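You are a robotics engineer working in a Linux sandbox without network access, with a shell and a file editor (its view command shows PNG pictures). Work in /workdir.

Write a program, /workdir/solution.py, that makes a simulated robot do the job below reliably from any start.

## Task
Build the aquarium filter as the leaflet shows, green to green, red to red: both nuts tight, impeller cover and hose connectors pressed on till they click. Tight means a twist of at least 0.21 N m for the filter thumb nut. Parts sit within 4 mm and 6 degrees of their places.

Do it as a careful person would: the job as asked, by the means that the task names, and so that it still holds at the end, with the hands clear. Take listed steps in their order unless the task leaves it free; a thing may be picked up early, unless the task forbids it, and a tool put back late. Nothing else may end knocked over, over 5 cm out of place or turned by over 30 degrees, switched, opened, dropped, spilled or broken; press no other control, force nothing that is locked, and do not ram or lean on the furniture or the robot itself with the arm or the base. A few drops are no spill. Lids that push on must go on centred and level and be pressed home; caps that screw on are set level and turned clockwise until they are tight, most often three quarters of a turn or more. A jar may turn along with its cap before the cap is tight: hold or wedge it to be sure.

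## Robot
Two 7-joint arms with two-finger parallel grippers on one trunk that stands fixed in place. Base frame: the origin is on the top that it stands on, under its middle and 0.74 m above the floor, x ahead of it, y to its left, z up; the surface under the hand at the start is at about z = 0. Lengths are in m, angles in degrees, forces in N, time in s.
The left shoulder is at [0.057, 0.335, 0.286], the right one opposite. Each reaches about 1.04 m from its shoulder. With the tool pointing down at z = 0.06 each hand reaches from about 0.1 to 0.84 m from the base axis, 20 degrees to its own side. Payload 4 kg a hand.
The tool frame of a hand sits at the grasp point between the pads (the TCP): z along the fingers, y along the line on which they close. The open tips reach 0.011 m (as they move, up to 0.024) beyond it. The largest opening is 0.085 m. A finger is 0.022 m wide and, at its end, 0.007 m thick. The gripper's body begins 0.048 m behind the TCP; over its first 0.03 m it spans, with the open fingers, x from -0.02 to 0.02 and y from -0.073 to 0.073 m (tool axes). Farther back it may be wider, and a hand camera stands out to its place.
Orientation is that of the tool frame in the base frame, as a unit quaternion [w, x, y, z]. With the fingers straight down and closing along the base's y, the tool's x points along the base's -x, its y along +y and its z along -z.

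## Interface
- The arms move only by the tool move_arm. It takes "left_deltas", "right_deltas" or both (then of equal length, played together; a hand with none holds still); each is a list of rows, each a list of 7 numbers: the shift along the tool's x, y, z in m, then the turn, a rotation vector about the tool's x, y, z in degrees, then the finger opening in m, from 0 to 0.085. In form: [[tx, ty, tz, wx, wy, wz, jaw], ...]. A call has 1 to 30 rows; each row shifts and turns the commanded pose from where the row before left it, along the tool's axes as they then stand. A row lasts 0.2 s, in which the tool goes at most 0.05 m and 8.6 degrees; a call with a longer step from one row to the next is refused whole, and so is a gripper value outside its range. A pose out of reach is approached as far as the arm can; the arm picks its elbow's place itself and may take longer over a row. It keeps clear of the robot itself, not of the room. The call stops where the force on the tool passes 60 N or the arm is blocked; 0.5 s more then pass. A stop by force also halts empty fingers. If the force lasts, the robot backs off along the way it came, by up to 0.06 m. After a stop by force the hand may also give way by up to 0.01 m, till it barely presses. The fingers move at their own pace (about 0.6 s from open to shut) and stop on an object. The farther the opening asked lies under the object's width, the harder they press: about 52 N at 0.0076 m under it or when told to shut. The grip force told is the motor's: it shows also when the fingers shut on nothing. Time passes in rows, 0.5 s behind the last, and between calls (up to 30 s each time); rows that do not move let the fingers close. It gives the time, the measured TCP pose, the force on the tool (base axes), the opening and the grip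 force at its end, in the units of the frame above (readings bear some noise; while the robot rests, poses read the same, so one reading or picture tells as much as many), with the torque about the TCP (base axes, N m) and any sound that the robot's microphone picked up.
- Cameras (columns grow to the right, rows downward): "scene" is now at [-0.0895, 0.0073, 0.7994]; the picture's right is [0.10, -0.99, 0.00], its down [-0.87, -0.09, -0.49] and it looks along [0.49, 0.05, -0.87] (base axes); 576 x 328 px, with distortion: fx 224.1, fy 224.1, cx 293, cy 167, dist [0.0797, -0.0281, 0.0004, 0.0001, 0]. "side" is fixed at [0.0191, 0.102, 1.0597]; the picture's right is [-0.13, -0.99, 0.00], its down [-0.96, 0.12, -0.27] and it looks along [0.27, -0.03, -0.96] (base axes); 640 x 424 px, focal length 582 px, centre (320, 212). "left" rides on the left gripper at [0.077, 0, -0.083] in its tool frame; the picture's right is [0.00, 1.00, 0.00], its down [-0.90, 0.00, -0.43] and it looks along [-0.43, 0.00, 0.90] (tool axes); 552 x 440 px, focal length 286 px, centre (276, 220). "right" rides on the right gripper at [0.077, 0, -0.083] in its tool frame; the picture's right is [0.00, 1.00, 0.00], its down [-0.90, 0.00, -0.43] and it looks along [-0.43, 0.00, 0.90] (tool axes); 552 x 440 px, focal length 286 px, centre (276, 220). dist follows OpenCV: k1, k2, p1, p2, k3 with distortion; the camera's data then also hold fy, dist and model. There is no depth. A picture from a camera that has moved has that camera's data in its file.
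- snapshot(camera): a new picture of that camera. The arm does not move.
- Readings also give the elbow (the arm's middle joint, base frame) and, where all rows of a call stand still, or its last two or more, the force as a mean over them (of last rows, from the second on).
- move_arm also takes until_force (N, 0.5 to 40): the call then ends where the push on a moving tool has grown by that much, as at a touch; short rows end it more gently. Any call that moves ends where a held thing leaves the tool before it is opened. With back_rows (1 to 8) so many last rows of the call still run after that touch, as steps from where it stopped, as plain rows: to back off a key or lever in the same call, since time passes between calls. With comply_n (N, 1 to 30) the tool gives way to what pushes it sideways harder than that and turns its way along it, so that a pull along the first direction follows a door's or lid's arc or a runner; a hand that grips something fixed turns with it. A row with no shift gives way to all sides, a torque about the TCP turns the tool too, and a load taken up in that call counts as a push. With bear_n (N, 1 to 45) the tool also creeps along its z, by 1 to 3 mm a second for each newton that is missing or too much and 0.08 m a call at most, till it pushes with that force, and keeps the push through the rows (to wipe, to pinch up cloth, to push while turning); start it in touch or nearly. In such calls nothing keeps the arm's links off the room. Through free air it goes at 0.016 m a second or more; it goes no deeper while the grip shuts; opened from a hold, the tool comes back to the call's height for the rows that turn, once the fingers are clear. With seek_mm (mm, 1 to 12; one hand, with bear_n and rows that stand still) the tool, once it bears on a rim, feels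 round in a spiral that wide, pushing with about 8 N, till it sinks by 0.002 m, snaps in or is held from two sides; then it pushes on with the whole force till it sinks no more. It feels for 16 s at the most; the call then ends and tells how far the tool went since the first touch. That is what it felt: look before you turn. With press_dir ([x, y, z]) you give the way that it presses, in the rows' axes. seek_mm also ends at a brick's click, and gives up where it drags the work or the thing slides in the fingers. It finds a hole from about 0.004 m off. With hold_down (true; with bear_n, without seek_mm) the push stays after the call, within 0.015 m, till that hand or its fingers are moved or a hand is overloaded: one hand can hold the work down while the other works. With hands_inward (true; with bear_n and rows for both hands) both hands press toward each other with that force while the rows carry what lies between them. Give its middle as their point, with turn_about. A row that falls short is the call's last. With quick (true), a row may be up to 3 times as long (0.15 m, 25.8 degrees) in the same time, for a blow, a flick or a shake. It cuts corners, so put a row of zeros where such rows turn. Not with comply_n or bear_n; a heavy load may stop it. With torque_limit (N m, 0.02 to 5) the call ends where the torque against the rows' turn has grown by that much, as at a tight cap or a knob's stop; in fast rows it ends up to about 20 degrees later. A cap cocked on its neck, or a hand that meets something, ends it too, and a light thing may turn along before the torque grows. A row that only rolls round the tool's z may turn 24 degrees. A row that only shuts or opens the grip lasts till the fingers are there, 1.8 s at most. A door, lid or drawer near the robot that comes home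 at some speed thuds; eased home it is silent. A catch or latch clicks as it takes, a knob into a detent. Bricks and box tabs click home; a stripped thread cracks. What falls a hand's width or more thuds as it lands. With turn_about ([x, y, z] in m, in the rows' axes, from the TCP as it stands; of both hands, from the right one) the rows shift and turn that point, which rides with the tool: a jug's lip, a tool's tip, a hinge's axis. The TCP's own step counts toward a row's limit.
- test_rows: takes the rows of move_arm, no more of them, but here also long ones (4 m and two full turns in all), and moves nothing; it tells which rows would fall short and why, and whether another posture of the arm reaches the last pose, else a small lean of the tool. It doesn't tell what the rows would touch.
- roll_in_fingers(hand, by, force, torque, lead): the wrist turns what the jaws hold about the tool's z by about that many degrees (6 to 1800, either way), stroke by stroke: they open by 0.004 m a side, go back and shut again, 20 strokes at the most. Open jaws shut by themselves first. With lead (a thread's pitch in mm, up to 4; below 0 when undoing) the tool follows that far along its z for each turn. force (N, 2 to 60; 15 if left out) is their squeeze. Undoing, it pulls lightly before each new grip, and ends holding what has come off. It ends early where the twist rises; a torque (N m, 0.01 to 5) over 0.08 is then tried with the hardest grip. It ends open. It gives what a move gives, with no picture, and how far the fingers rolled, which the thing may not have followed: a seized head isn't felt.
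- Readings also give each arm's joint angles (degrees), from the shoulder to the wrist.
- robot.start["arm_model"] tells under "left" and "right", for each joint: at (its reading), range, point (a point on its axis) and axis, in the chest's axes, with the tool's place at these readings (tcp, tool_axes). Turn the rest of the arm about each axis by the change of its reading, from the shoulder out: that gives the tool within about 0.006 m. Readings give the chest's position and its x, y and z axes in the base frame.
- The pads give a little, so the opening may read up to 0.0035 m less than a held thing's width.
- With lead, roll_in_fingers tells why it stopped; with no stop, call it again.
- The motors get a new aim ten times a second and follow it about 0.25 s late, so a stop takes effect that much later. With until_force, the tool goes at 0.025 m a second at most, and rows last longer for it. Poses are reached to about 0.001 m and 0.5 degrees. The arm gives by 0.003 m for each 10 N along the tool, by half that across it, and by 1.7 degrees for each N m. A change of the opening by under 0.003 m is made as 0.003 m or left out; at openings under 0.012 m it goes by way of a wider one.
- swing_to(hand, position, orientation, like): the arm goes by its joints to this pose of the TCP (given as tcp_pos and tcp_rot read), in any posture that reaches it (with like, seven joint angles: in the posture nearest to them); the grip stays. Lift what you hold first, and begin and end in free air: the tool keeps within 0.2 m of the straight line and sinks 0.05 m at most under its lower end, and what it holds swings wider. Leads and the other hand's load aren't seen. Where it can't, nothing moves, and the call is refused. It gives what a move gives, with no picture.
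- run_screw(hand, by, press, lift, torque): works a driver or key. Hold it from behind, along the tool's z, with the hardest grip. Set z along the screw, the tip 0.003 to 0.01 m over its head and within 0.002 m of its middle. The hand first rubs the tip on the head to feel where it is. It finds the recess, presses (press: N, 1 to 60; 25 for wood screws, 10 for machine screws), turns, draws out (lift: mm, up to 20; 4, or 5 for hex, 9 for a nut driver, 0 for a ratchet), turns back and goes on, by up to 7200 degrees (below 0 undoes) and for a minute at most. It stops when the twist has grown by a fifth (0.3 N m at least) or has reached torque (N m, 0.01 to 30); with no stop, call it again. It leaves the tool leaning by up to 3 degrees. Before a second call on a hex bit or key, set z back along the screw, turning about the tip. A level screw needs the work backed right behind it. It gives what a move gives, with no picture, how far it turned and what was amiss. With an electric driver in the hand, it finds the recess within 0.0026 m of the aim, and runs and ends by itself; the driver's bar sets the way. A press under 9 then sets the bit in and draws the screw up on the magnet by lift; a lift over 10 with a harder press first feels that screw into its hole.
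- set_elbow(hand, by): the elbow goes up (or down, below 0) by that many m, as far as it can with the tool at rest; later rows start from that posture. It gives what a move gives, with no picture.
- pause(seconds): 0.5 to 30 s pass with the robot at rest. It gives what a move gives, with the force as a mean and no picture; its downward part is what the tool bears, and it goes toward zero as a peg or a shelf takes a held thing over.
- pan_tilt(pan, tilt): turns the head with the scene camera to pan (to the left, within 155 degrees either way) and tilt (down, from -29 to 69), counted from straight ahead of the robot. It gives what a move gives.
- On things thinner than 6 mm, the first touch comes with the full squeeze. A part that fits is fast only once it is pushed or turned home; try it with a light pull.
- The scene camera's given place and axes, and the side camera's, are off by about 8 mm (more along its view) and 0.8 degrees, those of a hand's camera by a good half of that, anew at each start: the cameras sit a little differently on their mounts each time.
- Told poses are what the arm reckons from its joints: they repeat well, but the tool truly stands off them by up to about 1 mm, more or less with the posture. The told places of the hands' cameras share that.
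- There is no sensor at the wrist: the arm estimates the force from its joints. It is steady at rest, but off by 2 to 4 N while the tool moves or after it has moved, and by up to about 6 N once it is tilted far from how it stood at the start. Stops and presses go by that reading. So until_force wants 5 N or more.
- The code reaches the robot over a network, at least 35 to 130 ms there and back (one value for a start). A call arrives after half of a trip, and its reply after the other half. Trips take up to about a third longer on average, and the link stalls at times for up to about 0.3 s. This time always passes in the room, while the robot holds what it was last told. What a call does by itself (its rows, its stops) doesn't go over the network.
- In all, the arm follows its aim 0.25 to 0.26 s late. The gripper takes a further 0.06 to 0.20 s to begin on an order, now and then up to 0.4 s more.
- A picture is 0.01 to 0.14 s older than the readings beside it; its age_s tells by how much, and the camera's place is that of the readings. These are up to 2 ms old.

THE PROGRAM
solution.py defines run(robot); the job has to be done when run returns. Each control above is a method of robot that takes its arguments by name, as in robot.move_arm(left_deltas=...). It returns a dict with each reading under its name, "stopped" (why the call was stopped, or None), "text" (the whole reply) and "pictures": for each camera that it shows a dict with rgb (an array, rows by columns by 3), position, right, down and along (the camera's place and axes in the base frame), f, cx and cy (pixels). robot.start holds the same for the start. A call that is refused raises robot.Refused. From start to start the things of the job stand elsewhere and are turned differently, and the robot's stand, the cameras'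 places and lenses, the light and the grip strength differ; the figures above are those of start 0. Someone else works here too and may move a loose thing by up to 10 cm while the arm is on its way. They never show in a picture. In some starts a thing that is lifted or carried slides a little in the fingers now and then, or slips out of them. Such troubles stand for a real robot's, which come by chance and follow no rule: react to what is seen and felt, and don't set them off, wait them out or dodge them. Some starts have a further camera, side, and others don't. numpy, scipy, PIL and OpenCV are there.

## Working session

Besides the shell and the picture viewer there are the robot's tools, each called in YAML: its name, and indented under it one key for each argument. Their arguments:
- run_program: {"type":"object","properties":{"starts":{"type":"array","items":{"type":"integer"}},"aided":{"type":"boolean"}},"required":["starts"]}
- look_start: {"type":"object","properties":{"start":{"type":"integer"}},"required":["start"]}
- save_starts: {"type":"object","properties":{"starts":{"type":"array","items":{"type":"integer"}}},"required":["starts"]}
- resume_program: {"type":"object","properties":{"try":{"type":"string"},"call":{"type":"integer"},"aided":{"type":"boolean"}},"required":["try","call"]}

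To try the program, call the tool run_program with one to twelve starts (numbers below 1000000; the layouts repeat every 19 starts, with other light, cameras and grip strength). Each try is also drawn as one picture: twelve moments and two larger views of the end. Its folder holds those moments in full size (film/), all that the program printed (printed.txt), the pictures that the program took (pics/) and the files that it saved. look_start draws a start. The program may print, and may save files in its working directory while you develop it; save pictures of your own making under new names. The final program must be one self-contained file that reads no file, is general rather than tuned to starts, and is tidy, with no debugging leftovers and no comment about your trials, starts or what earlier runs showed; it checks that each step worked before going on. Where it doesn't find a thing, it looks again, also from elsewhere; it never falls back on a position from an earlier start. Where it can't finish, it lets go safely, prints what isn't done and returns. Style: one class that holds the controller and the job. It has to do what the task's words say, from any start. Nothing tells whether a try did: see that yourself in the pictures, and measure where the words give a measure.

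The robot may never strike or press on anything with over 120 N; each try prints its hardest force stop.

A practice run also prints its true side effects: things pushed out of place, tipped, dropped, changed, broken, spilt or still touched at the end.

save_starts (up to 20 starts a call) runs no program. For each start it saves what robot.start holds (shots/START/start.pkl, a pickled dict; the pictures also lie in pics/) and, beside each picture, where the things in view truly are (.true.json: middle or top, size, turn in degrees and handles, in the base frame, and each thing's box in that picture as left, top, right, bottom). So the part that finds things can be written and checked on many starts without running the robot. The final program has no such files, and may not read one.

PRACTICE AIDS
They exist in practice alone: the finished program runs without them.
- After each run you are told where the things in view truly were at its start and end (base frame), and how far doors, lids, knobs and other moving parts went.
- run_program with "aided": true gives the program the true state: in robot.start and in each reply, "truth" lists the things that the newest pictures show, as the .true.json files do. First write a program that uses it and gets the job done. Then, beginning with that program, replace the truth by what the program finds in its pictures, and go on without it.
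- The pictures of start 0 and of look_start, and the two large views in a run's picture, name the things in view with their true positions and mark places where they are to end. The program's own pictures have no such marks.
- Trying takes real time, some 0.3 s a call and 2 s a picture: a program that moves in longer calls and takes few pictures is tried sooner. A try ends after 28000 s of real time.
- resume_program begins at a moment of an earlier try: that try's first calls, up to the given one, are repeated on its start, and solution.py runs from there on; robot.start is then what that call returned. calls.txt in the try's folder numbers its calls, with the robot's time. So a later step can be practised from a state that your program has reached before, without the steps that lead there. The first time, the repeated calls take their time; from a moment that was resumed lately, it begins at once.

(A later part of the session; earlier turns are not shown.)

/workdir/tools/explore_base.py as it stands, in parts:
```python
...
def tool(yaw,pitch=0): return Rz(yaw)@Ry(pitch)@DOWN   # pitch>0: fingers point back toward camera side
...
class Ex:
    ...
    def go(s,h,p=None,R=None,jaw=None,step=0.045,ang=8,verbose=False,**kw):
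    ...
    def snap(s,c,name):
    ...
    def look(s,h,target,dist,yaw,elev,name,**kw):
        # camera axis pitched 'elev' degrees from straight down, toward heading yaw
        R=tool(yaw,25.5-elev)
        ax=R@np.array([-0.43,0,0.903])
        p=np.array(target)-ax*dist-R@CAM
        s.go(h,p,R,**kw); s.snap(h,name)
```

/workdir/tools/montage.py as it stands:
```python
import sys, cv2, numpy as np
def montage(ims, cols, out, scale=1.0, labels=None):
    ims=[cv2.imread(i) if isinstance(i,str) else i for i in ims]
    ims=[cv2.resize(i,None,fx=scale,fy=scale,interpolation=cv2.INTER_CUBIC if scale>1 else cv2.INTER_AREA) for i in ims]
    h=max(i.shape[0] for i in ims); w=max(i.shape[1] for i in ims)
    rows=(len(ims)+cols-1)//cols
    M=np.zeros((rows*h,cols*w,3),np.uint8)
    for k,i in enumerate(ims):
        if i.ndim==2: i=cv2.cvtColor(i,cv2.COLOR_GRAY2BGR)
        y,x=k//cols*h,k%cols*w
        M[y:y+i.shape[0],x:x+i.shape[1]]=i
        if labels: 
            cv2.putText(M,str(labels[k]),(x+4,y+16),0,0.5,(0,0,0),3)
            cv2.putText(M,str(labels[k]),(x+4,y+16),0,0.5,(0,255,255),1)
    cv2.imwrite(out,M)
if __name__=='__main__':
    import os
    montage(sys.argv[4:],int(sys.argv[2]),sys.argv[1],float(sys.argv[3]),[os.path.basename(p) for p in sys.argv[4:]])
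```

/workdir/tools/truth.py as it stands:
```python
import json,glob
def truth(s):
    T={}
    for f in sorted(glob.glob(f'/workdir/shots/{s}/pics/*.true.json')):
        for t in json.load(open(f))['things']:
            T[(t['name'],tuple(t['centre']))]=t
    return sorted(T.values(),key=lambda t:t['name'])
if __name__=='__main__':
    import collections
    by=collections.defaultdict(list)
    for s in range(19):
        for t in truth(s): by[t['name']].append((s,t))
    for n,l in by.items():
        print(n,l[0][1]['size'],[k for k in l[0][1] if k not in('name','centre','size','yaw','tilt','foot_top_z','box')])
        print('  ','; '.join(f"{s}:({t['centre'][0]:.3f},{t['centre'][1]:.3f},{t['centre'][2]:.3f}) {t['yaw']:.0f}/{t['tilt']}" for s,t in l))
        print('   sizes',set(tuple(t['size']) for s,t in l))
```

```bash
cd /workdir && ls runs/* runs/002_start0/pics | head -120; head -c 7000 runs/002_start0/printed.txt | tail -c 4200; cat runs/002_start0/calls.txt | head
```

```text
runs/002_start0:
calls.txt
film
film.png
pics
printed.txt
solution.py
x_a.json
x_a.png
x_carbon.json
x_carbon.png
x_case_front.json
x_case_front.png
x_case_l.json
x_case_l.png
x_case_r.json
x_case_r.png
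x_case_side.json
x_case_side.png
x_case_top.json
x_case_top.png
x_cover.json
x_cover.png
x_foams.json
x_foams.png
x_green.json
x_green.png
x_imp.json
x_imp.png
x_leaf0.json
x_leaf0.png
x_leaf1.json
x_leaf1.png
x_leaf2.json
x_leaf2.png
x_leaf3.json
x_leaf3.png
x_leaf4.json
x_leaf4.png
x_leaf5.json
x_leaf5.png
x_lid.json
x_lid.png
x_nut.json
x_nut.png
x_stand.json
x_stand.png

runs/002_start0/pics:
000_left.json
000_left.png
000_right.json
000_right.png
000_scene.json
000_scene.png
000_side.json
000_side.png
002_left.json
002_left.png
004_right.json
004_right.png
006_right.json
006_right.png
009_right.json
009_right.png
011_right.json
011_right.png
013_right.json
013_right.png
015_right.json
015_right.png
019_right.json
019_right.png
021_right.json
021_right.png
023_right.json
023_right.png
026_right.json
026_right.png
028_right.json
028_right.png
032_right.json
032_right.png
036_right.json
036_right.png
038_right.json
038_right.png
040_right.json
040_right.png
044_left.json
044_left.png
047_left.json
047_left.png
051_left.json
051_left.png
053_left.json
053_left.png
er', '_n', 'start']
time: 2.0
left_tcp_pos: [0.3502, 0.3507, 0.3304]
left_tcp_rot: [0.001, -0.001, 1.0, -0.002]
left_wrist_force: [-0.1, 0.2, 0.6]
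left_torque: [0.05, -0.22, -0.03]
left_finger_gap: 0.0853
left_finger_force: 0.1
left_joint angles: [-94.4, 8.4, -97.3, 103.0, 8.3, 78.1, 175.2]
left_elbow: [0.0431, 0.384, 0.703]
right_tcp_pos: [0.4378, -0.1402, 0.3083]
right_tcp_rot: [0.0, 0.0, 1.0, 0.0]
right_wrist_force: [-0.1, -0.2, 0.1]
right_torque: [0.03, -0.06, -0.07]
right_finger_gap: 0.0853
right_finger_force: 0.0
right_joint angles: [1.3, 19.8, -35.6, 86.2, 11.6, 77.8, 142.3]
right_elbow: [0.199, -0.3329, 0.683]
left joints allow a turn about the tool's z of: [70.0, -360.0]
chest position: [-0.0, -0.0001, 0.2858]
chest axes: [[1.0, 0.0, 0.0], [0.0, 1.0, 0.0], [0.0, 0.0, 1.0]]
head pan, tilt: [5.9, 60.7] ['stopped', 'text', 'time', 'left_tcp_pos', 'left_tcp_rot', 'left_wrist_force', 'left_torque', 'left_finger_gap', 'left_finger_force', 'left_joint angles', 'left_elbow', 'right_tcp_pos', 'right_tcp_rot', 'right_wrist_force', 'right_torque', 'right_finger_gap', 'right_finger_force', 'right_joint angles', 'right_elbow', "left joints allow a turn about the tool's z of", 'chest position', 'chest axes', 'head pan, tilt', 'truth', 'pictures'] [] 0.8404629230499268
left t 2.0 err mm [0.2 0.7 0.4] deg [-0.11 -0.   -0.  ] F [-0.1, 0.2, 0.6] gap 0.0853 q [-94.4, 8.4, -97.3, 103.0, 8.3, 78.1, 175.2]
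dict_keys(['stopped', 'text', 'taken', 'truth', 'pictures']) taken
right t 3.5 err mm [-0.1  1.2  0.1] deg [ 0.14  0.18 -0.08] F [-1.4, 1.0, 0.5] gap 0.0853 q [14.2, 24.5, -26.8, 90.5, 38.2, 48.7, 122.3]
right t 4.7 err mm [-0.6  0.5  0.1] deg [-0.08 -0.05 -0.14] F [-0.6, 0.3, -0.5] gap 0.0853 q [28.4, 33.2, -25.3, 76.4, 42.1, 58.5, 114.1]
right t 6.0 err mm [-0.3  0.4 -0.3] deg [-0.08  0.07 -0.14] F [-2.8, 1.2, 0.5] gap 0.0853 q [39.6, 43.4, -24.0, 57.6, 43.6, 68.7, 112.9]
right t 7.2 err mm [ 0.1 -0.5 -0.5] deg [ 0.14 -0.05 -0.08] F [-2.3, 0.6, 0.4] gap 0.0853 q [42.5, 41.7, -21.7, 74.1, 47.4, 58.0, 99.7]
right t 8.5 err mm [-0.8 -0.2 -0.1] deg [ 0.22 -0.05  0.06] F [-2.2, 0.2, -1.1] gap 0.0853 q [32.7, 32.2, -22.0, 91.8, 48.1, 47.6, 100.0]
right t 9.8 err mm [-1.   0.  -0.1] deg [ 0.22 -0.05  0.06] F [-2.6, 1.5, -0.6] gap 0.0853 q [19.8, 23.7, -22.3, 106.0, 47.8, 37.0, 106.1]
right t 11.5 err mm [0.3 0.1 0.5] deg [ 0.23 -0.23  0.23] F [-1.9, -0.2, -0.4] gap 0.0853 q [6.2, 17.4, -37.9, 85.4, 10.8, 80.6, 135.6]
right t 13.2 err mm [-0.2  0.3 -0.8] deg [-0.09  0.04  0.14] F [-1.3, -0.7, 0.8] gap 0.0853 q [26.6, 46.2, -38.5, 63.5, 5.2, 91.5, 120.8]
right t 14.5 err mm [-0.7 -0.9 -0.8] deg [-0.08  0.24  0.24] F [-1.2, -0.8, -0.2] gap 0.0853 q [19.7, 38.0, -37.7, 91.1, 10.6, 67.6, 122.3]
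right t 15.9 err mm [-0.1  0.  -0.6] deg [-0.31  0.01  0.27] F [-0.1, 1.4, 0.5] gap 0.0853 q [36.9, 50.1, -35.3, 65.8, 13.0, 78.1, 113.6]
right t 17.8 err mm [-0.2 -0.3  0.3] deg [ 0.13  0.16 -0.09] F [-1.7, -0.3, -1.1] gap 0.0853 q [60.5, 23.4, -26.5, 103.8, 35.2, 58.4, 75.3]
right t 20.8 err mm [ 0.  -0.4 -0.4] deg [-0.01  0.22  0.34] F [-0.8, -0.2, 1.2] gap 0.0853 q [-2.4, 42.0, -80.5, 109.4, 45.4, 60.0, 176.0]
right t 23.9 err mm [-0.4 -0.4 -0.5] deg [ 0.34 -0.34  0.  ] F [-0.7, 0.3, 0.2] gap 0.0853 q [-13.2, 22.3, -71.1, 96.4, 21.7, 76.6, 118.4]
right t 25.5 err mm [-0.   0.   0.1] deg [-0.11 -0.04  0.23] F [-2.2, -0.3, 0.6] gap 0.0853 q [5.6, 42.0, -55.8, 93.0, 36.9, 65.8, 109.6]
right t 27.7 err mm [ 0.5 -0.5 -0.9] deg [ 0.34 -0.34  0.34] F [0.5, -0.1, -0.3] gap 0.0853 q [-62.1, 15.0, -104.2, 110.3, 15.2, 73.5, 133.4]
right t 29.6 err mm [-0.4 -0.1 -0. ] deg [0.   0.07 0.11] F [-0.9, -0.5, 1.3] gap 0.0853 q [12.3, 33.1, -46.8, 131.1, 44.9, 33.7, 86.2]
right t 31.0 err mm [ 0.2  0.  -0.3] deg [ 0.23 -0.16  0.11] F [0.1, 0.3, 1.4] gap 0.0853 q [4.4, 29.5, -38.5, 144.8, 57.5, 20.7, 85.2]
right t 32.5 err mm [ 0.2  0.3 -0.6] deg [0.34 0.19 0.11] F [-1.5, 0.8, 0.3] gap 0.0853 q [-11.6, 40.7, -45.9, 122.6, 48.6, 37.8, 111.5]
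right t 34.4 err mm [-0.8  0.8 -0.8] deg [ 0.23 -0.34  0.23] F [-1.4, -0.5, -0.4] gap 0.0853 q [-60.6, 12.7, -87.7, 106.6, 13.3, 72.9, 149.3]
left t 36.1 err mm [-0.5 -0.2  0. ] deg [ 0.11  0.07 -0.34] F [-0.2, 0.9, 1.6] gap 0.08531 2.0 s move_arm
2 2.1 s snapshot
3 3.5 s move_arm
4 3.5 s snapshot
5 4.7 s move_arm
6 4.8 s snapshot
7 6.0 s move_arm
8 6.1 s snapshot
9 7.2 s move_arm
10 7.3 s snapshot
```

```bash
cd /workdir && python3 - <<'E'
import sys; sys.path.insert(0,'tools')
from montage import *
R='runs/002_start0/'
montage([cv2.imread(R+f'x_leaf{i}.png')[::-1,::-1].copy() for i in (2,1,0,3,4,5)],3,'view/leaf.png',1.2)
n=['case_top','case_r','case_l','case_front','case_side','lid']
montage([R+f'x_{i}.png' for i in n],3,'view/case.png',1.2,n)
n=['cover','nut','green','stand','imp','carbon']
montage([R+f'x_{i}.png' for i in n],3,'view/parts.png',1.2,n)
E
```

```text
(no output)
```

View /workdir/view/leaf.png

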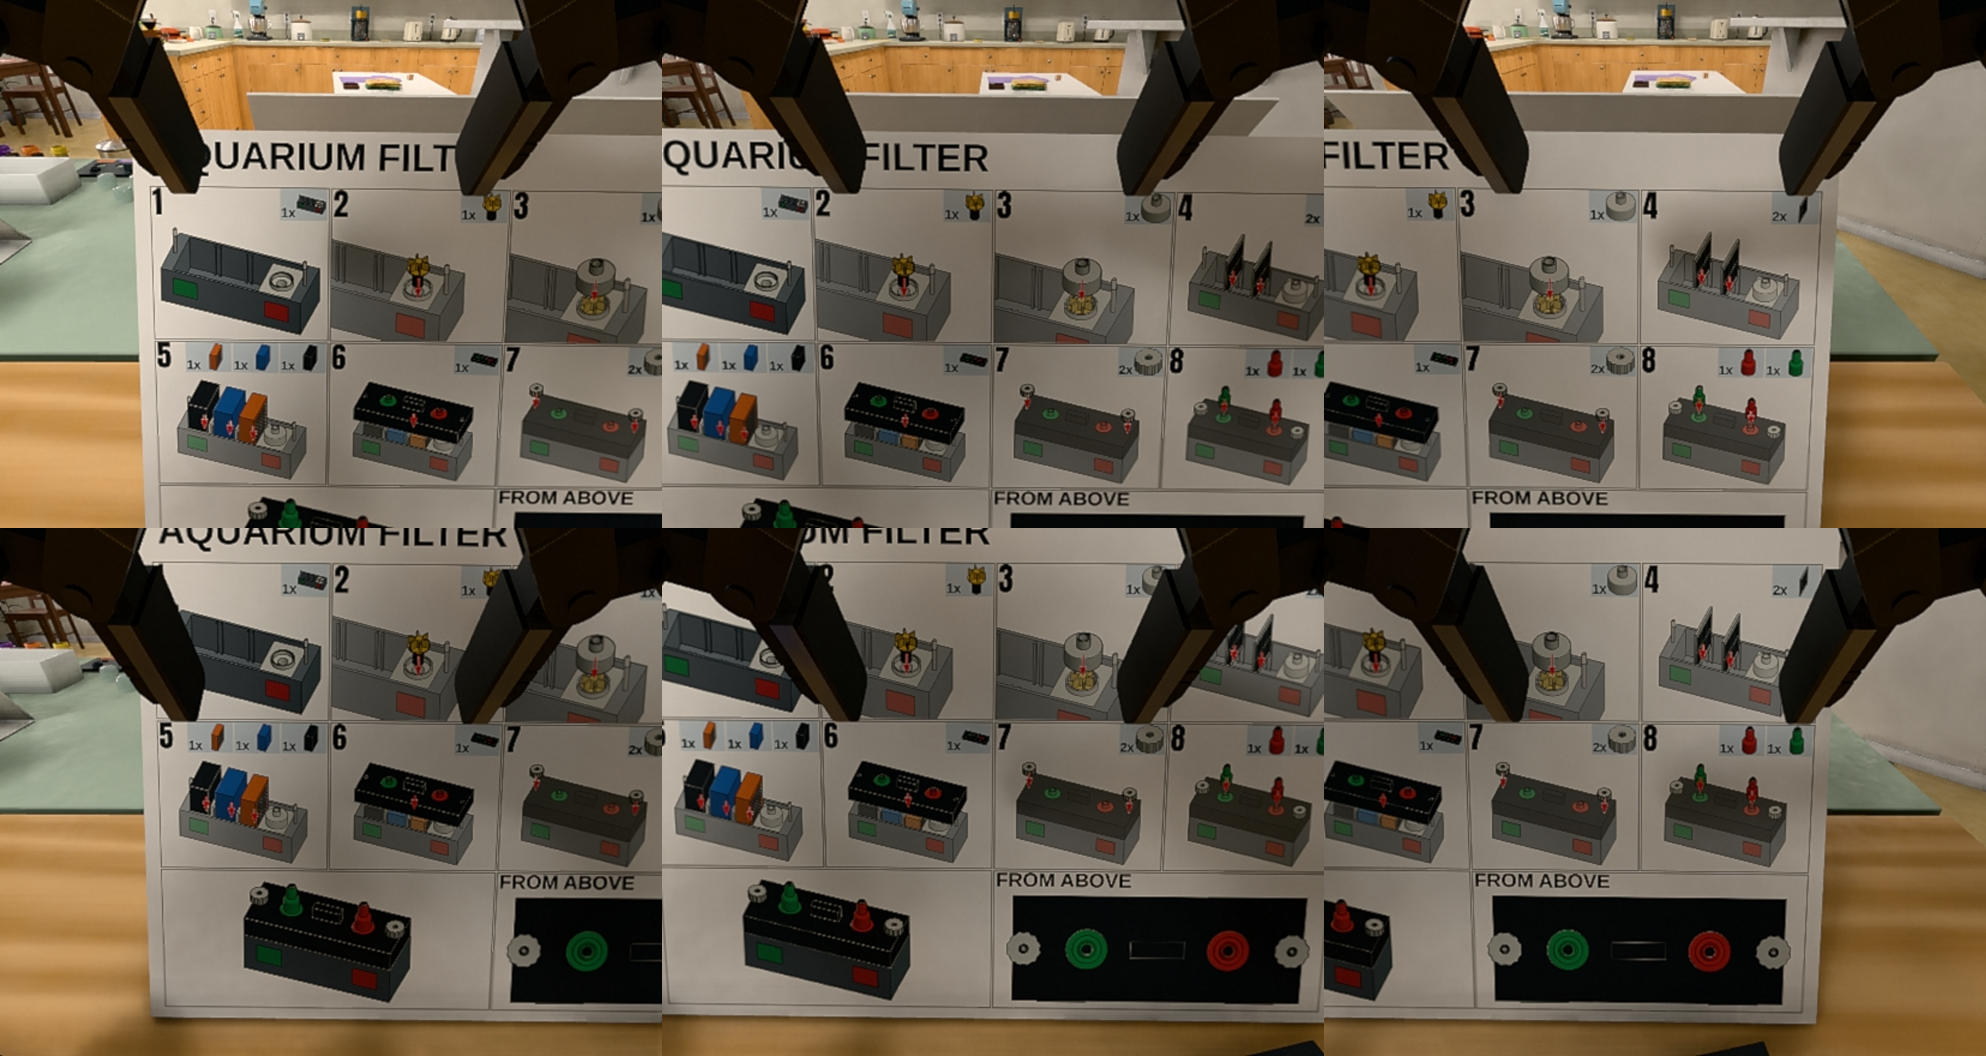

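View /workdir/view/case.png

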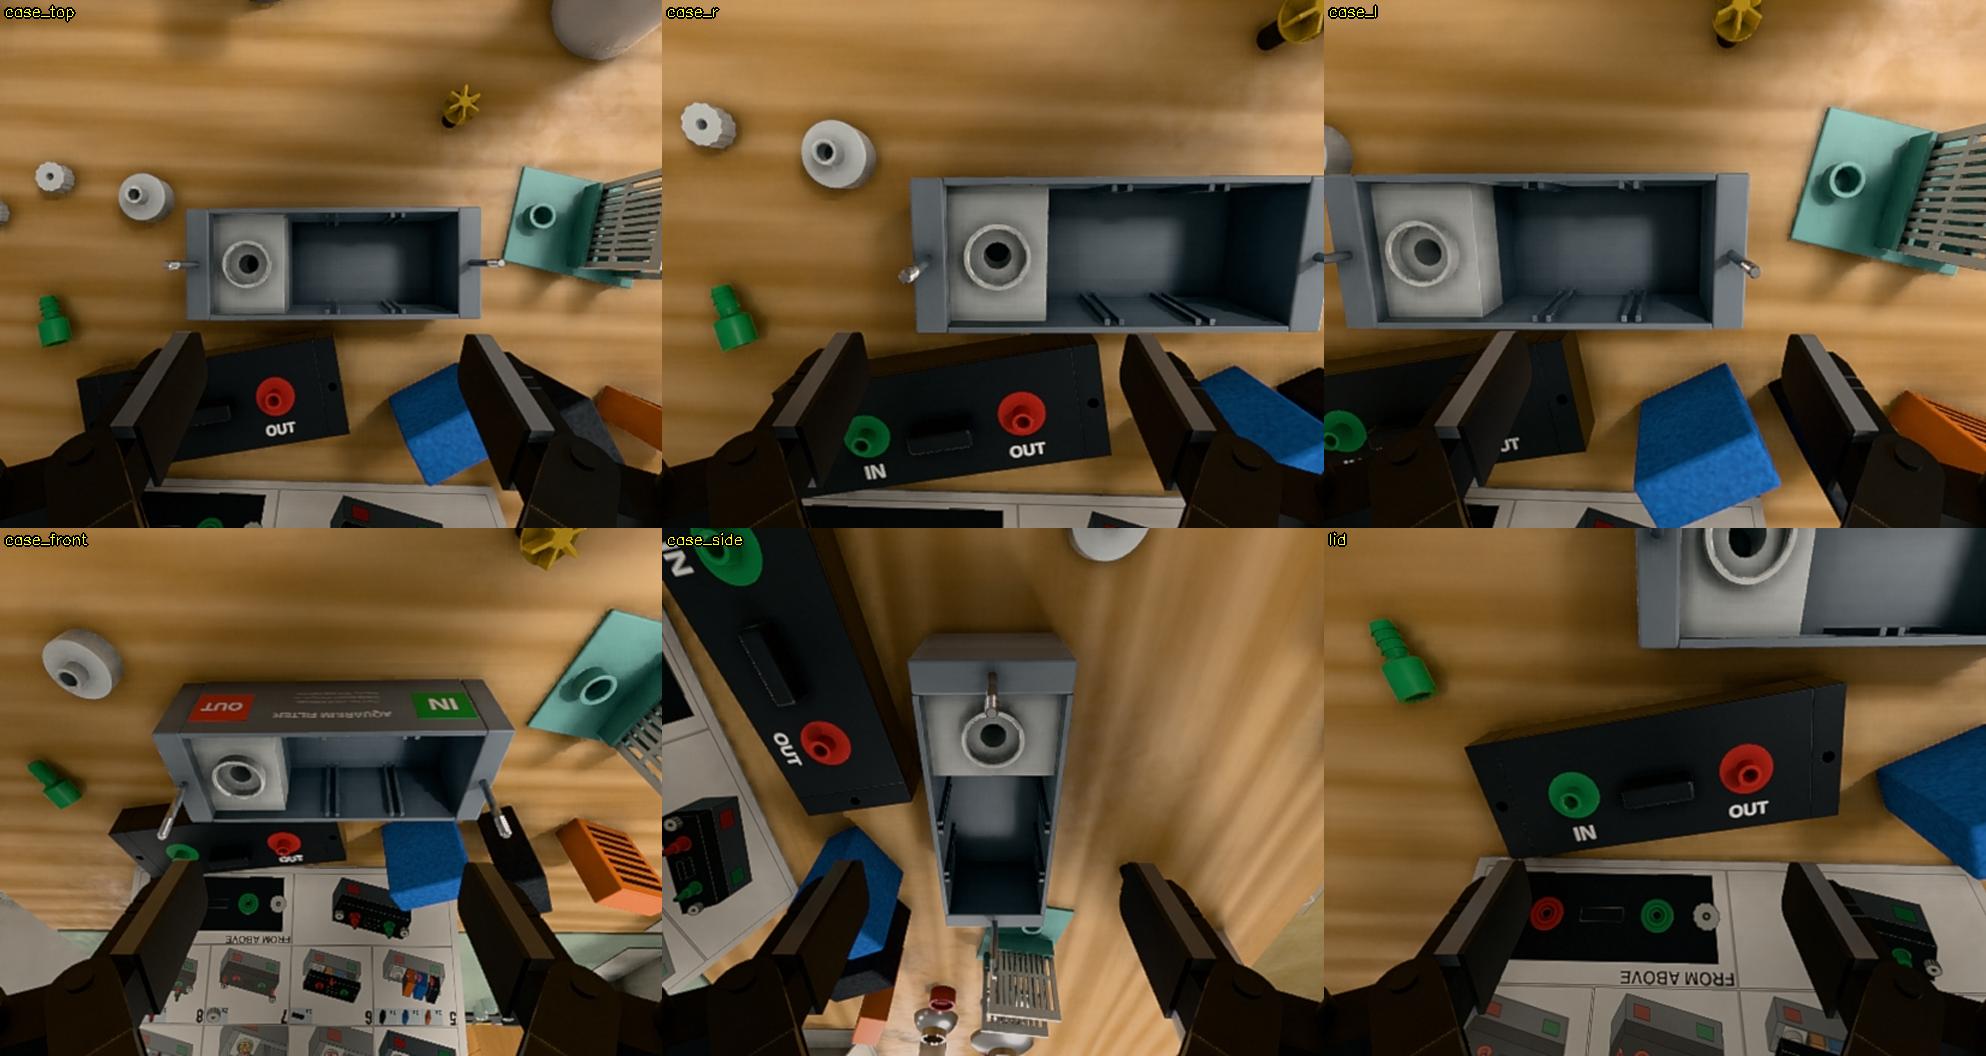

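View /workdir/view/parts.png

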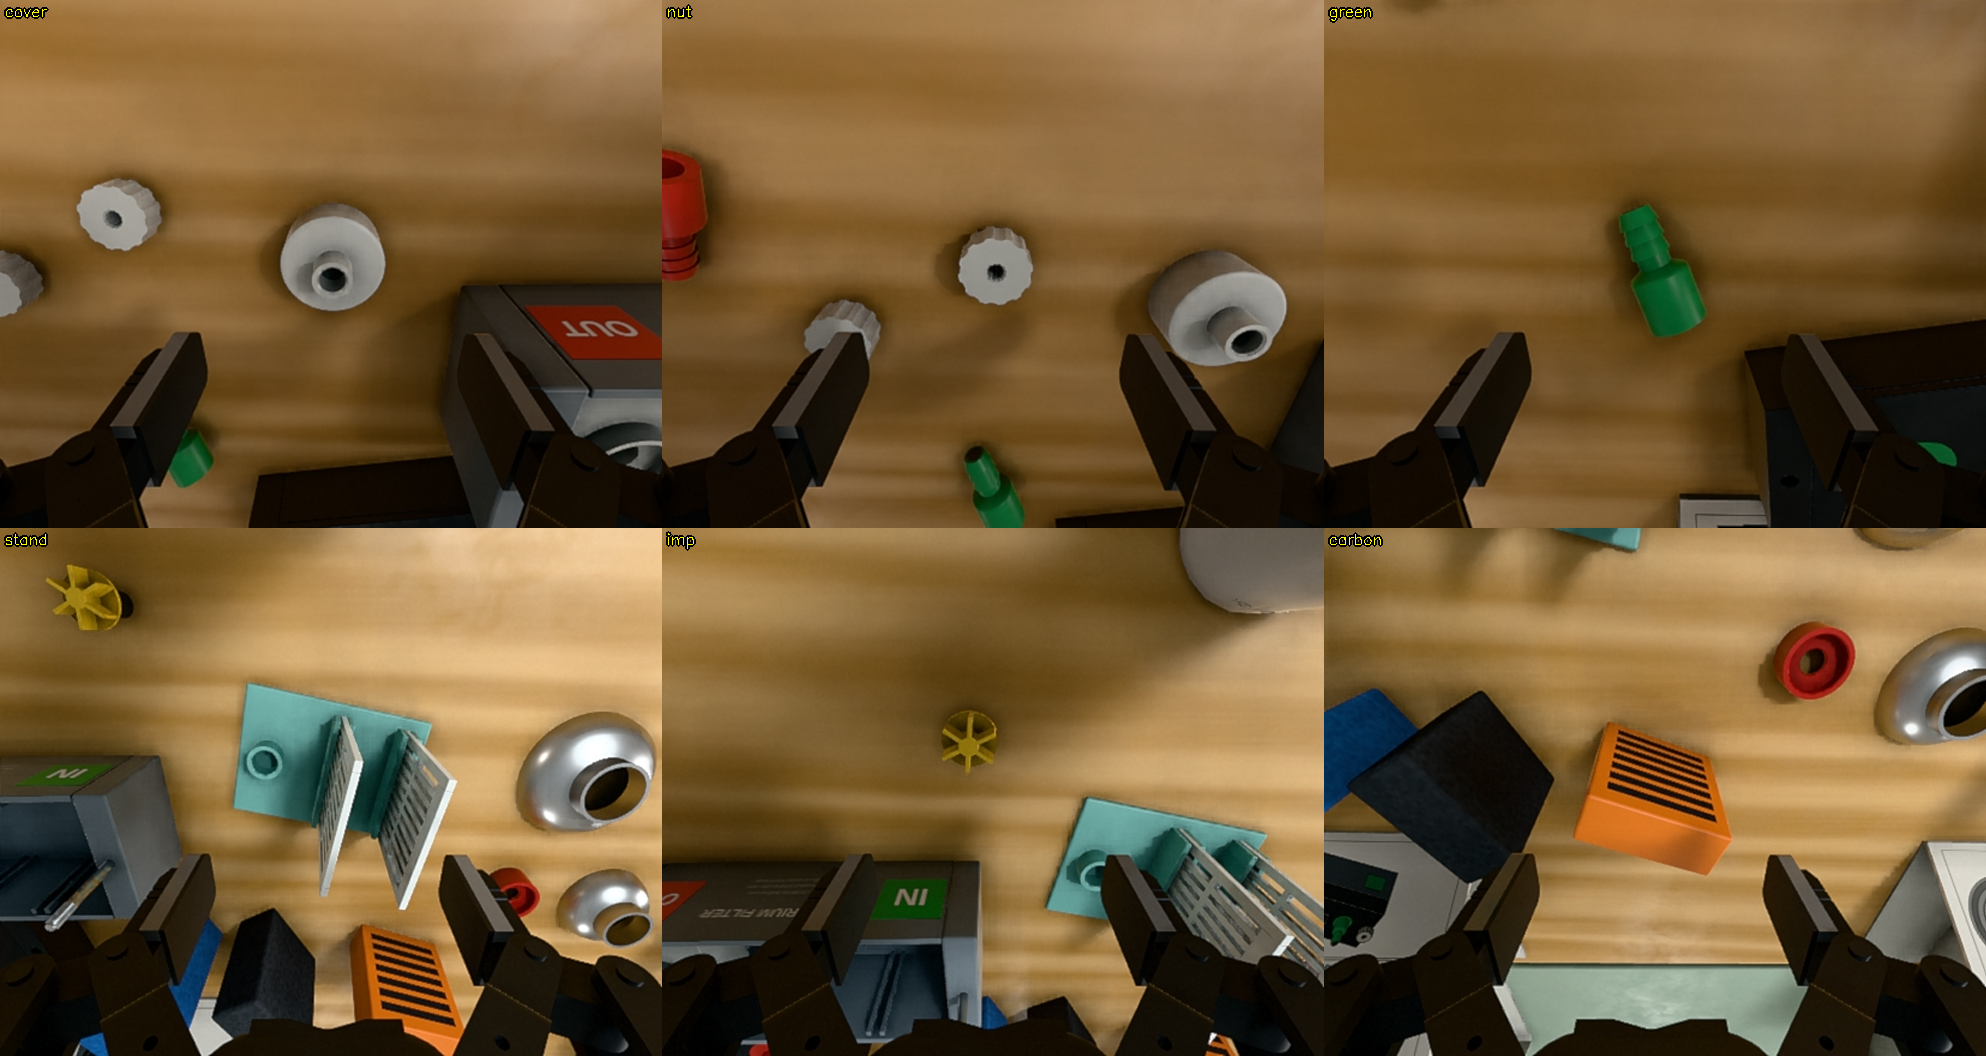

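```bash
cd /workdir
cat > tools/ba.py <<'E'
import json,glob,sys,os
import numpy as np, cv2
from scipy.spatial.transform import Rotation as Rot
from scipy.optimize import least_squares
from scipy.sparse import lil_matrix
def load(p):
    d=json.load(open(p[:-4]+'.json')); d['img']=cv2.imread(p); d['name']=os.path.basename(p)[:-4]
    R=np.array([d['right'],d['down'],d['along']]).T
    u,_,vt=np.linalg.svd(R); d['R']=u@vt; d['t']=np.array(d['position']); return d
def ba(views,sig_t=0.0005,sig_r=0.05,fitf=False,verbose=True):
    sift=cv2.SIFT_create(contrastThreshold=0.01)
    for v in views:
        g=cv2.cvtColor(v['img'],cv2.COLOR_BGR2GRAY)
        m=np.full(g.shape,255,np.uint8); m[270:,:185]=0; m[270:,370:]=0; m[400:]=0
        v['kp'],v['de']=sift.detectAndCompute(g,m); v['uv']=np.array([k.pt for k in v['kp']])
    def ray(v,uv): 
        d=np.c_[(uv-[v['cx']-.5,v['cy']-.5])/v['f'],np.ones(len(uv))]@v['R'].T; return d/np.linalg.norm(d,axis=1,keepdims=True)
    par={}
    def find(a):
        while par.setdefault(a,a)!=a: a=par[a]
        return a
    bf=cv2.BFMatcher()
    for i in range(len(views)):
        for j in range(i):
            a,b=views[i],views[j]
            ms=[m for m,n in bf.knnMatch(a['de'],b['de'],k=2) if m.distance<0.7*n.distance]
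            if not ms: continue
            ia=np.array([m.queryIdx for m in ms]); ib=np.array([m.trainIdx for m in ms])
            ra,rb=ray(a,a['uv'][ia]),ray(b,b['uv'][ib]); n=np.cross(ra,rb); n/=np.linalg.norm(n,axis=1,keepdims=True)+1e-9
            d=np.abs(n@(a['t']-b['t']))
            for x,y,e in zip(ia,ib,d):
                if e<0.008: par[find((i,x))]=find((j,y))
    tr={}
    for k in list(par): tr.setdefault(find(k),[]).append(k)
    P=[];obs=[]
    for t in tr.values():
        if len(set(i for i,_ in t))<len(t): continue
        A=np.zeros((3,3));b=np.zeros(3)
        for i,k in t:
            r=ray(views[i],views[i]['uv'][[k]])[0]; M=np.eye(3)-np.outer(r,r); A+=M; b+=M@views[i]['t']
        if np.linalg.eigvalsh(A)[0]<0.02: continue
        p=np.linalg.solve(A,b)
        if not(-0.02<p[2]<0.3): continue
        for i,k in t: obs.append((i,len(P),*views[i]['uv'][k]))
        P.append(p)
    obs=np.array(obs);P=np.array(P);vi=obs[:,0].astype(int);pi=obs[:,1].astype(int);n=len(views)
    R0=np.array([v['R'] for v in views]);t0=np.array([v['t'] for v in views])
    def cams(x):
        e=x[7:7+6*n].reshape(n,6)
        R=Rot.from_rotvec(e[:,3:]).as_matrix()@R0@Rot.from_rotvec(x[3:6]).as_matrix(); t=t0+R0@x[:3]+e[:,:3]
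        return R,t,e
    def res(x):
        R,t,e=cams(x); X=x[7+6*n:].reshape(-1,3)
        c=np.einsum('nji,nj->ni',R[vi],X[pi]-t[vi])
        uv=c[:,:2]/c[:,2:]*(views[0]['f']+x[6])+[275.5,219.5]
        return np.r_[((uv-obs[:,2:])/0.4).ravel(),(e/np.r_[[sig_t]*3,[np.radians(sig_r)]*3]).ravel(),x[6]/(5 if fitf else 1e-3)]
    x=np.r_[np.zeros(7+6*n),P.ravel()]
    S=lil_matrix((2*len(obs)+6*n+1,len(x)),dtype=int)
    for k in range(len(obs)):
        S[2*k:2*k+2,:7]=1;S[2*k:2*k+2,7+6*vi[k]:13+6*vi[k]]=1;S[2*k:2*k+2,7+6*n+3*pi[k]:10+6*n+3*pi[k]]=1
    for k in range(6*n): S[2*len(obs)+k,7+k]=1
    S[-1,6]=1
    from scipy.optimize._numdiff import approx_derivative, group_columns
    import scipy.sparse as sp, scipy.sparse.linalg as spl
    S=S.tocsr(); grp=group_columns(S)
    for it in range(30):
        r=res(x); J=approx_derivative(res,x,method='2-point',sparsity=(S,grp),abs_step=1e-7)
        e=np.linalg.norm(r[:2*len(obs)].reshape(-1,2),axis=1); c=max(1.5,10-it)
        w=np.r_[np.repeat(1/(1+(e/c)**2),2),np.ones(6*n+1)]
        H=(J.T@sp.diags(w)@J).tocsc(); x=x-spl.spsolve(H+sp.eye(len(x))*1e-3,J.T@(w*r))
    R,t,er=cams(x)
    if verbose:
        print(len(P),'points',len(obs),'obs; median px',np.median(e)*0.4)
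        print('handeye mm',np.round(x[:3]*1e3,2),'deg',np.round(np.degrees(x[3:6]),3),'df',x[6])
        for i,v in enumerate(views): print(v['name'],(vi==i).sum(),np.round(er[i,:3]*1e3,2),np.round(np.degrees(er[i,3:]),3))
    for i,v in enumerate(views): v['Rc'],v['tc']=R[i],t[i]
    return x[7+6*n:].reshape(-1,3),x[:7]
if __name__=='__main__':
    V=[load(f'runs/002_start0/x_{n}.png') for n in 'leaf0 leaf1 leaf2 leaf3 leaf4 leaf5 case_top case_r case_l case_front case_side lid cover nut green'.split()]
    X,_=ba(V,fitf=True)
    X,_=ba(V)
E
python3 tools/ba.py
```

```text
926 points 2664 obs; median px 0.13299396565858465
handeye mm [ 0.54 -1.67  3.02] deg [-0.426 -0.545 -0.456] df 0.37180370114075656
x_leaf0 290 [ 0.25 -0.25  0.63] [-0.015  0.04  -0.048]
x_leaf1 478 [ 0.05 -0.16  0.14] [-0.079 -0.025 -0.104]
x_leaf2 409 [ 0.4  -0.1   0.09] [-0.028  0.003 -0.08 ]
x_leaf3 373 [-0.17 -0.05 -0.36] [ 0.025 -0.018  0.049]
x_leaf4 428 [-0.61  0.09 -1.12] [0.057 0.004 0.129]
x_leaf5 299 [-0.    0.57  0.13] [0.058 0.003 0.063]
x_case_top 59 [-0.1  -0.31 -0.23] [-0.032  0.001 -0.012]
x_case_r 55 [ 0.18  0.1  -0.16] [ 0.027  0.022 -0.004]
x_case_l 26 [-0.32 -0.24 -0.23] [-0.001  0.002 -0.031]
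x_case_front 95 [0.11 0.3  0.6 ] [ 0.014 -0.012 -0.005]
x_case_side 44 [ 0.13 -0.12  0.46] [ 0.002 -0.022  0.013]
x_lid 85 [ 0.16 -0.53  0.06] [-0.037 -0.025  0.023]
x_cover 8 [-0.61  0.43 -0.06] [0.011 0.015 0.004]
x_nut 10 [-0.14  0.45 -0.16] [0.009 0.007 0.013]
x_green 5 [ 0.66 -0.16  0.21] [-0.007 -0.016  0.007]
926 points 2664 obs; median px 0.13318938682928314
handeye mm [ 0.5  -1.6   3.36] deg [-0.393 -0.537 -0.461] df 9.613080245553708e-08
x_leaf0 290 [ 0.29 -0.27  0.62] [-0.016  0.039 -0.048]
x_leaf1 478 [ 0.08 -0.15  0.13] [-0.078 -0.025 -0.104]
x_leaf2 409 [ 0.41 -0.07  0.08] [-0.027  0.003 -0.08 ]
x_leaf3 373 [-0.21 -0.02 -0.36] [ 0.025 -0.018  0.05 ]
x_leaf4 428 [-0.64  0.09 -1.12] [0.057 0.004 0.129]
x_leaf5 299 [-0.01  0.55  0.13] [0.058 0.003 0.062]
x_case_top 59 [-0.06 -0.32 -0.23] [-0.03  -0.001 -0.011]
x_case_r 55 [ 0.18  0.09 -0.1 ] [ 0.028  0.024 -0.007]
x_case_l 26 [-0.33 -0.23 -0.22] [-0.001  0.002 -0.031]
x_case_front 95 [0.15 0.28 0.6 ] [ 0.013 -0.014 -0.006]
x_case_side 44 [ 0.1  -0.1   0.39] [ 0.001 -0.021  0.015]
x_lid 85 [ 0.14 -0.57  0.13] [-0.039 -0.025  0.024]
x_cover 8 [-0.59  0.41 -0.08] [0.01  0.015 0.003]
x_nut 10 [-0.13  0.47 -0.16] [0.009 0.007 0.013]
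x_green 5 [ 0.63 -0.14  0.18] [-0.006 -0.015  0.007]
```

```bash
cd /workdir && cat tools/explore_base.py > solution.py; cat >> solution.py <<'E'
def run(robot):
    e=Ex(robot)
    e.go('left',[0.35,0.45,0.33])
    # calibration views
    for i,(y,z,x) in enumerate([(-0.05,0.15,0.63),(0.1,0.15,0.63)]):
        e.look('right',[x,y,z],0.25,0,45,f'r_leaf{i}')
    e.go('right',[0.4,-0.1,0.33],tool(0))
    e.look('right',[0.309,0.071,0.06],0.27,0,10,'r_c0')
    e.look('right',[0.309,0.0,0.06],0.17,0,10,'r_c1')
    e.look('right',[0.309,0.07,0.06],0.17,0,10,'r_c2')
    e.look('right',[0.309,0.14,0.06],0.17,0,10,'r_c3')
    e.look('right',[0.309,0.071,0.06],0.2,45,35,'r_c4')
    e.look('right',[0.309,0.0,0.06],0.18,90,35,'r_c5')
    e.look('right',[0.309,0.09,0.06],0.2,90,10,'r_c6')
    e.look('right',[0.309,0.071,0.06],0.25,135,35,'r_c7')
    e.go('right',[0.35,-0.1,0.3],tool(90))
    e.look('right',[0.44,-0.038,0.04],0.22,90,35,'r_l0')
    e.look('right',[0.44,-0.038,0.04],0.22,45,35,'r_l1')
    e.look('right',[0.44,-0.038,0.04],0.18,0,20,'r_l2')
    e.go('right',[0.35,-0.1,0.3],tool(0))
    e.look('right',[0.3,-0.2,0.02],0.2,0,10,'r_p0')
    e.look('right',[0.247,-0.112,0.02],0.13,45,55,'r_p1')
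    e.look('right',[0.367,-0.205,0.01],0.13,45,45,'r_p2')
    e.look('right',[0.367,-0.205,0.01],0.13,110,45,'r_p3')
    e.go('right',[0.35,-0.25,0.25],tool(110))
    e.look('right',[0.367,-0.205,0.01],0.13,190,55,'r_p4')
    e.look('right',[0.211,-0.325,0.01],0.14,170,55,'r_p5')
    e.go('right',[0.35,-0.25,0.3],tool(90))
    e.go('right',[0.35,-0.3,0.3],tool(0))
    for i,(y,z,x) in enumerate([(-0.05,0.15,0.63),(0.1,0.15,0.63)]):
        e.look('left',[x,y,z],0.27,0,45,f'l_leaf{i}')
    e.go('left',[0.35,0.25,0.33],tool(0))
    e.look('left',[0.309,0.14,0.06],0.25,0,10,'l_c0')
    e.look('left',[0.309,0.14,0.06],0.25,-45,30,'l_c1')
    e.look('left',[0.272,0.311,0.05],0.2,-12,10,'l_s0')
    e.look('left',[0.272,0.311,0.05],0.2,-50,40,'l_s1')
    e.look('left',[0.272,0.311,0.05],0.2,-100,45,'l_s2')
    e.go('left',[0.3,0.25,0.3],tool(-100))
    e.look('left',[0.166,0.185,0.03],0.17,-150,45,'l_i0')
    e.go('left',[0.3,0.25,0.3],tool(-100))
    e.look('left',[0.44,0.26,0.06],0.22,-90,25,'l_f0')
    e.look('left',[0.44,0.26,0.06],0.22,0,25,'l_f1')
    e.go('left',[0.35,0.25,0.3],tool(0))
    # gripper shape seen from the other hand
    e.go('right',[0.42,-0.1,0.27],tool(0))
    e.look('left',[0.42,-0.1,0.33],0.28,-90,80,'l_g0')
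    e.go('right',R=tool(90))
    for j in (0.085,0.06,0.04,0.02,0.0):
        e.go('right',jaw=j); e.go('right',jaw=j); e.snap('left',f'l_g{int(j*1000)}y'); e.snap('right',f'r_jaw{int(j*1000)}')
    robot.pan_tilt(pan=0,tilt=69)
    e.snap('scene','scene')
E
```

```text
(no output)
```

run_program:
  starts: [0]
  aided: true

```text
start 0: the program ran to its end; ended at 105 s after 95 calls; force stops 0; side effects: none; picture: runs/003_start0/film.png
truly, at the start (base frame, m): filter case middle [0.309, 0.071, 0.06], turned -89.0 degrees; filter impeller middle [0.166, 0.185, 0.022], turned 176.0 degrees; filter grid middle [0.282, 0.359, 0.05], turned -102.0 degrees; filter grid middle [0.273, 0.315, 0.05], turned -102.0 degrees; black filter foam middle [0.45, 0.264, 0.045], turned -62.0 degrees; blue filter foam middle [0.441, 0.169, 0.045], turned -152.0 degrees; carbon cartridge middle [0.456, 0.374, 0.045], turned 159.0 degrees; filter lid middle [0.44, -0.038, 0.028], turned 100.0 degrees; impeller cover middle [0.247, -0.112, 0.017], turned -145.0 degrees; filter thumb nut middle [0.228, -0.203, 0.009], turned 85.0 degrees; filter thumb nut middle [0.262, -0.269, 0.009], turned -164.0 degrees; green hose connector middle [0.367, -0.205, 0.011], turned -158.0 degrees; red hose connector middle [0.211, -0.325, 0.011], turned -21.0 degrees; aquarium filter leaflet middle [0.623, 0.019, 0.133], turned -91.0 degrees; drip stand middle [0.272, 0.311, 0.013], turned -102.0 degrees; fountain crown middle [0.385, 0.468, 0.01], turned -90.0 degrees
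truly, at the end (base frame, m): filter case middle [0.309, 0.071, 0.06], turned -89.0 degrees; filter impeller middle [0.166, 0.185, 0.022], turned 176.0 degrees; filter grid middle [0.282, 0.359, 0.05], turned -102.0 degrees; filter grid middle [0.273, 0.315, 0.05], turned -102.0 degrees; black filter foam middle [0.45, 0.264, 0.045], turned -62.0 degrees; blue filter foam middle [0.441, 0.169, 0.045], turned -152.0 degrees; carbon cartridge middle [0.456, 0.374, 0.045], turned 159.0 degrees; filter lid middle [0.44, -0.038, 0.028], turned 100.0 degrees; impeller cover middle [0.247, -0.112, 0.017], turned -145.0 degrees; filter thumb nut middle [0.228, -0.203, 0.009], turned 85.0 degrees; filter thumb nut middle [0.262, -0.269, 0.009], turned -164.0 degrees; green hose connector middle [0.367, -0.205, 0.011], turned -158.0 degrees; red hose connector middle [0.211, -0.325, 0.011], turned -21.0 degrees; aquarium filter leaflet middle [0.623, 0.019, 0.133], turned -91.0 degrees
, 170.0]
left t 76.7 err mm [18.5  9.  33.9] deg [ 2.55 -1.73  8.14] F [-0.7, 0.0, 2.5] gap 0.0853 q [-4.6, 99.6, -145.5, 139.6, 47.8, 114.2, 175.5]
left t 78.7 err mm [-0.2  0.1  0.4] deg [0.34 0.13 0.1 ] F [-0.4, 0.3, -0.1] gap 0.0853 q [-25.3, 65.8, -136.9, 112.6, 44.2, 117.4, 170.2]
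left t 79.8 err mm [-85.1 -16.5  73.9] deg [-0.09 -0.06 -5.84] F [-1.0, 0.5, 0.6] gap 0.0853 q [-27.6, 73.3, -130.3, 113.2, 55.2, 117.5, 175.4]
left t 82.9 err mm [0.5 0.2 0.2] deg [ 0.   -0.27  0.34] F [-0.9, 0.3, 0.9] gap 0.0853 q [-37.8, 60.4, -97.7, 110.2, 59.5, 86.6, 106.2]
left t 84.5 err mm [0.4 0.  0.7] deg [-0.11 -0.11  0.23] F [-0.2, 0.9, 1.0] gap 0.0853 q [-43.6, 48.0, -114.5, 106.3, 42.9, 96.1, 104.9]
right t 86.8 err mm [-0.1 -0.5  0. ] deg [ 0.   -0.23  0.23] F [-1.7, 0.1, -0.3] gap 0.0853 q [82.0, 48.8, 99.2, 93.3, 131.8, -94.6, 16.8]
left t 90.1 err mm [1.3 0.7 0.2] deg [-0.22 -0.07  0.22] F [-1.8, 0.7, 2.8] gap 0.0853 q [-20.4, 86.8, -148.4, 103.2, 71.2, 90.1, 175.4]
right t 93.9 err mm [-1.2  0.3 -0.6] deg [ 0.16 -0.    0.32] F [-0.7, 0.0, -0.1] gap 0.0853 q [80.4, 33.1, 77.5, 93.4, 147.2, -80.4, 91.2]
right t 94.7 err mm [-1.2  0.2 -0.7] deg [ 0.16 -0.    0.32] F [-0.6, 0.1, 0.0] gap 0.0853 q [80.4, 33.1, 77.5, 93.4, 147.2, -80.4, 91.2]
right t 95.5 err mm [-1.2  0.2 -0.7] deg [ 0.16 -0.    0.32] F [-0.7, 0.0, -0.1] gap 0.0853 q [80.4, 33.1, 77.5, 93.4, 147.2, -80.4, 91.2]
right t 96.6 err mm [-1.2  0.2 -0.7] deg [ 0.16 -0.    0.32] F [-0.7, 0.1, -0.1] gap 0.0601 q [80.4, 33.1, 77.5, 93.4, 147.2, -80.4, 91.2]
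right t 97.4 err mm [-1.2  0.2 -0.7] deg [ 0.16 -0.    0.32] F [-0.7, 0.1, 0.0] gap 0.0601 q [80.4, 33.1, 77.5, 93.4, 147.2, -80.4, 91.2]
right t 98.6 err mm [-1.2  0.2 -0.7] deg [ 0.16 -0.    0.32] F [-0.8, 0.1, 0.0] gap 0.04 q [80.4, 33.1, 77.5, 93.4, 147.2, -80.4, 91.2]
right t 99.3 err mm [-1.1  0.2 -0.7] deg [ 0.16 -0.    0.32] F [-0.7, 0.1, -0.1] gap 0.04 q [80.4, 33.1, 77.5, 93.4, 147.2, -80.4, 91.2]
right t 100.5 err mm [-1.2  0.2 -0.7] deg [ 0.16 -0.    0.32] F [-0.7, 0.1, -0.1] gap 0.0202 q [80.4, 33.1, 77.5, 93.4, 147.2, -80.4, 91.2]
right t 101.3 err mm [-1.1  0.2 -0.7] deg [ 0.16 -0.    0.32] F [-0.7, 0.2, -0.1] gap 0.0202 q [80.4, 33.1, 77.5, 93.4, 147.2, -80.4, 91.2]
right t 102.7 err mm [-1.2  0.2 -0.7] deg [ 0.16 -0.    0.32] F [-0.8, 0.0, 0.0] gap 0.0 q [80.4, 33.1, 77.5, 93.4, 147.2, -80.4, 91.2]
right t 103.5 err mm [-1.2  0.2 -0.7] deg [ 0.16 -0.    0.32] F [-0.7, 0.1, -0.1] gap 0.0 q [80.4, 33.1, 77.5, 93.4, 147.2, -80.4, 91.2]
```

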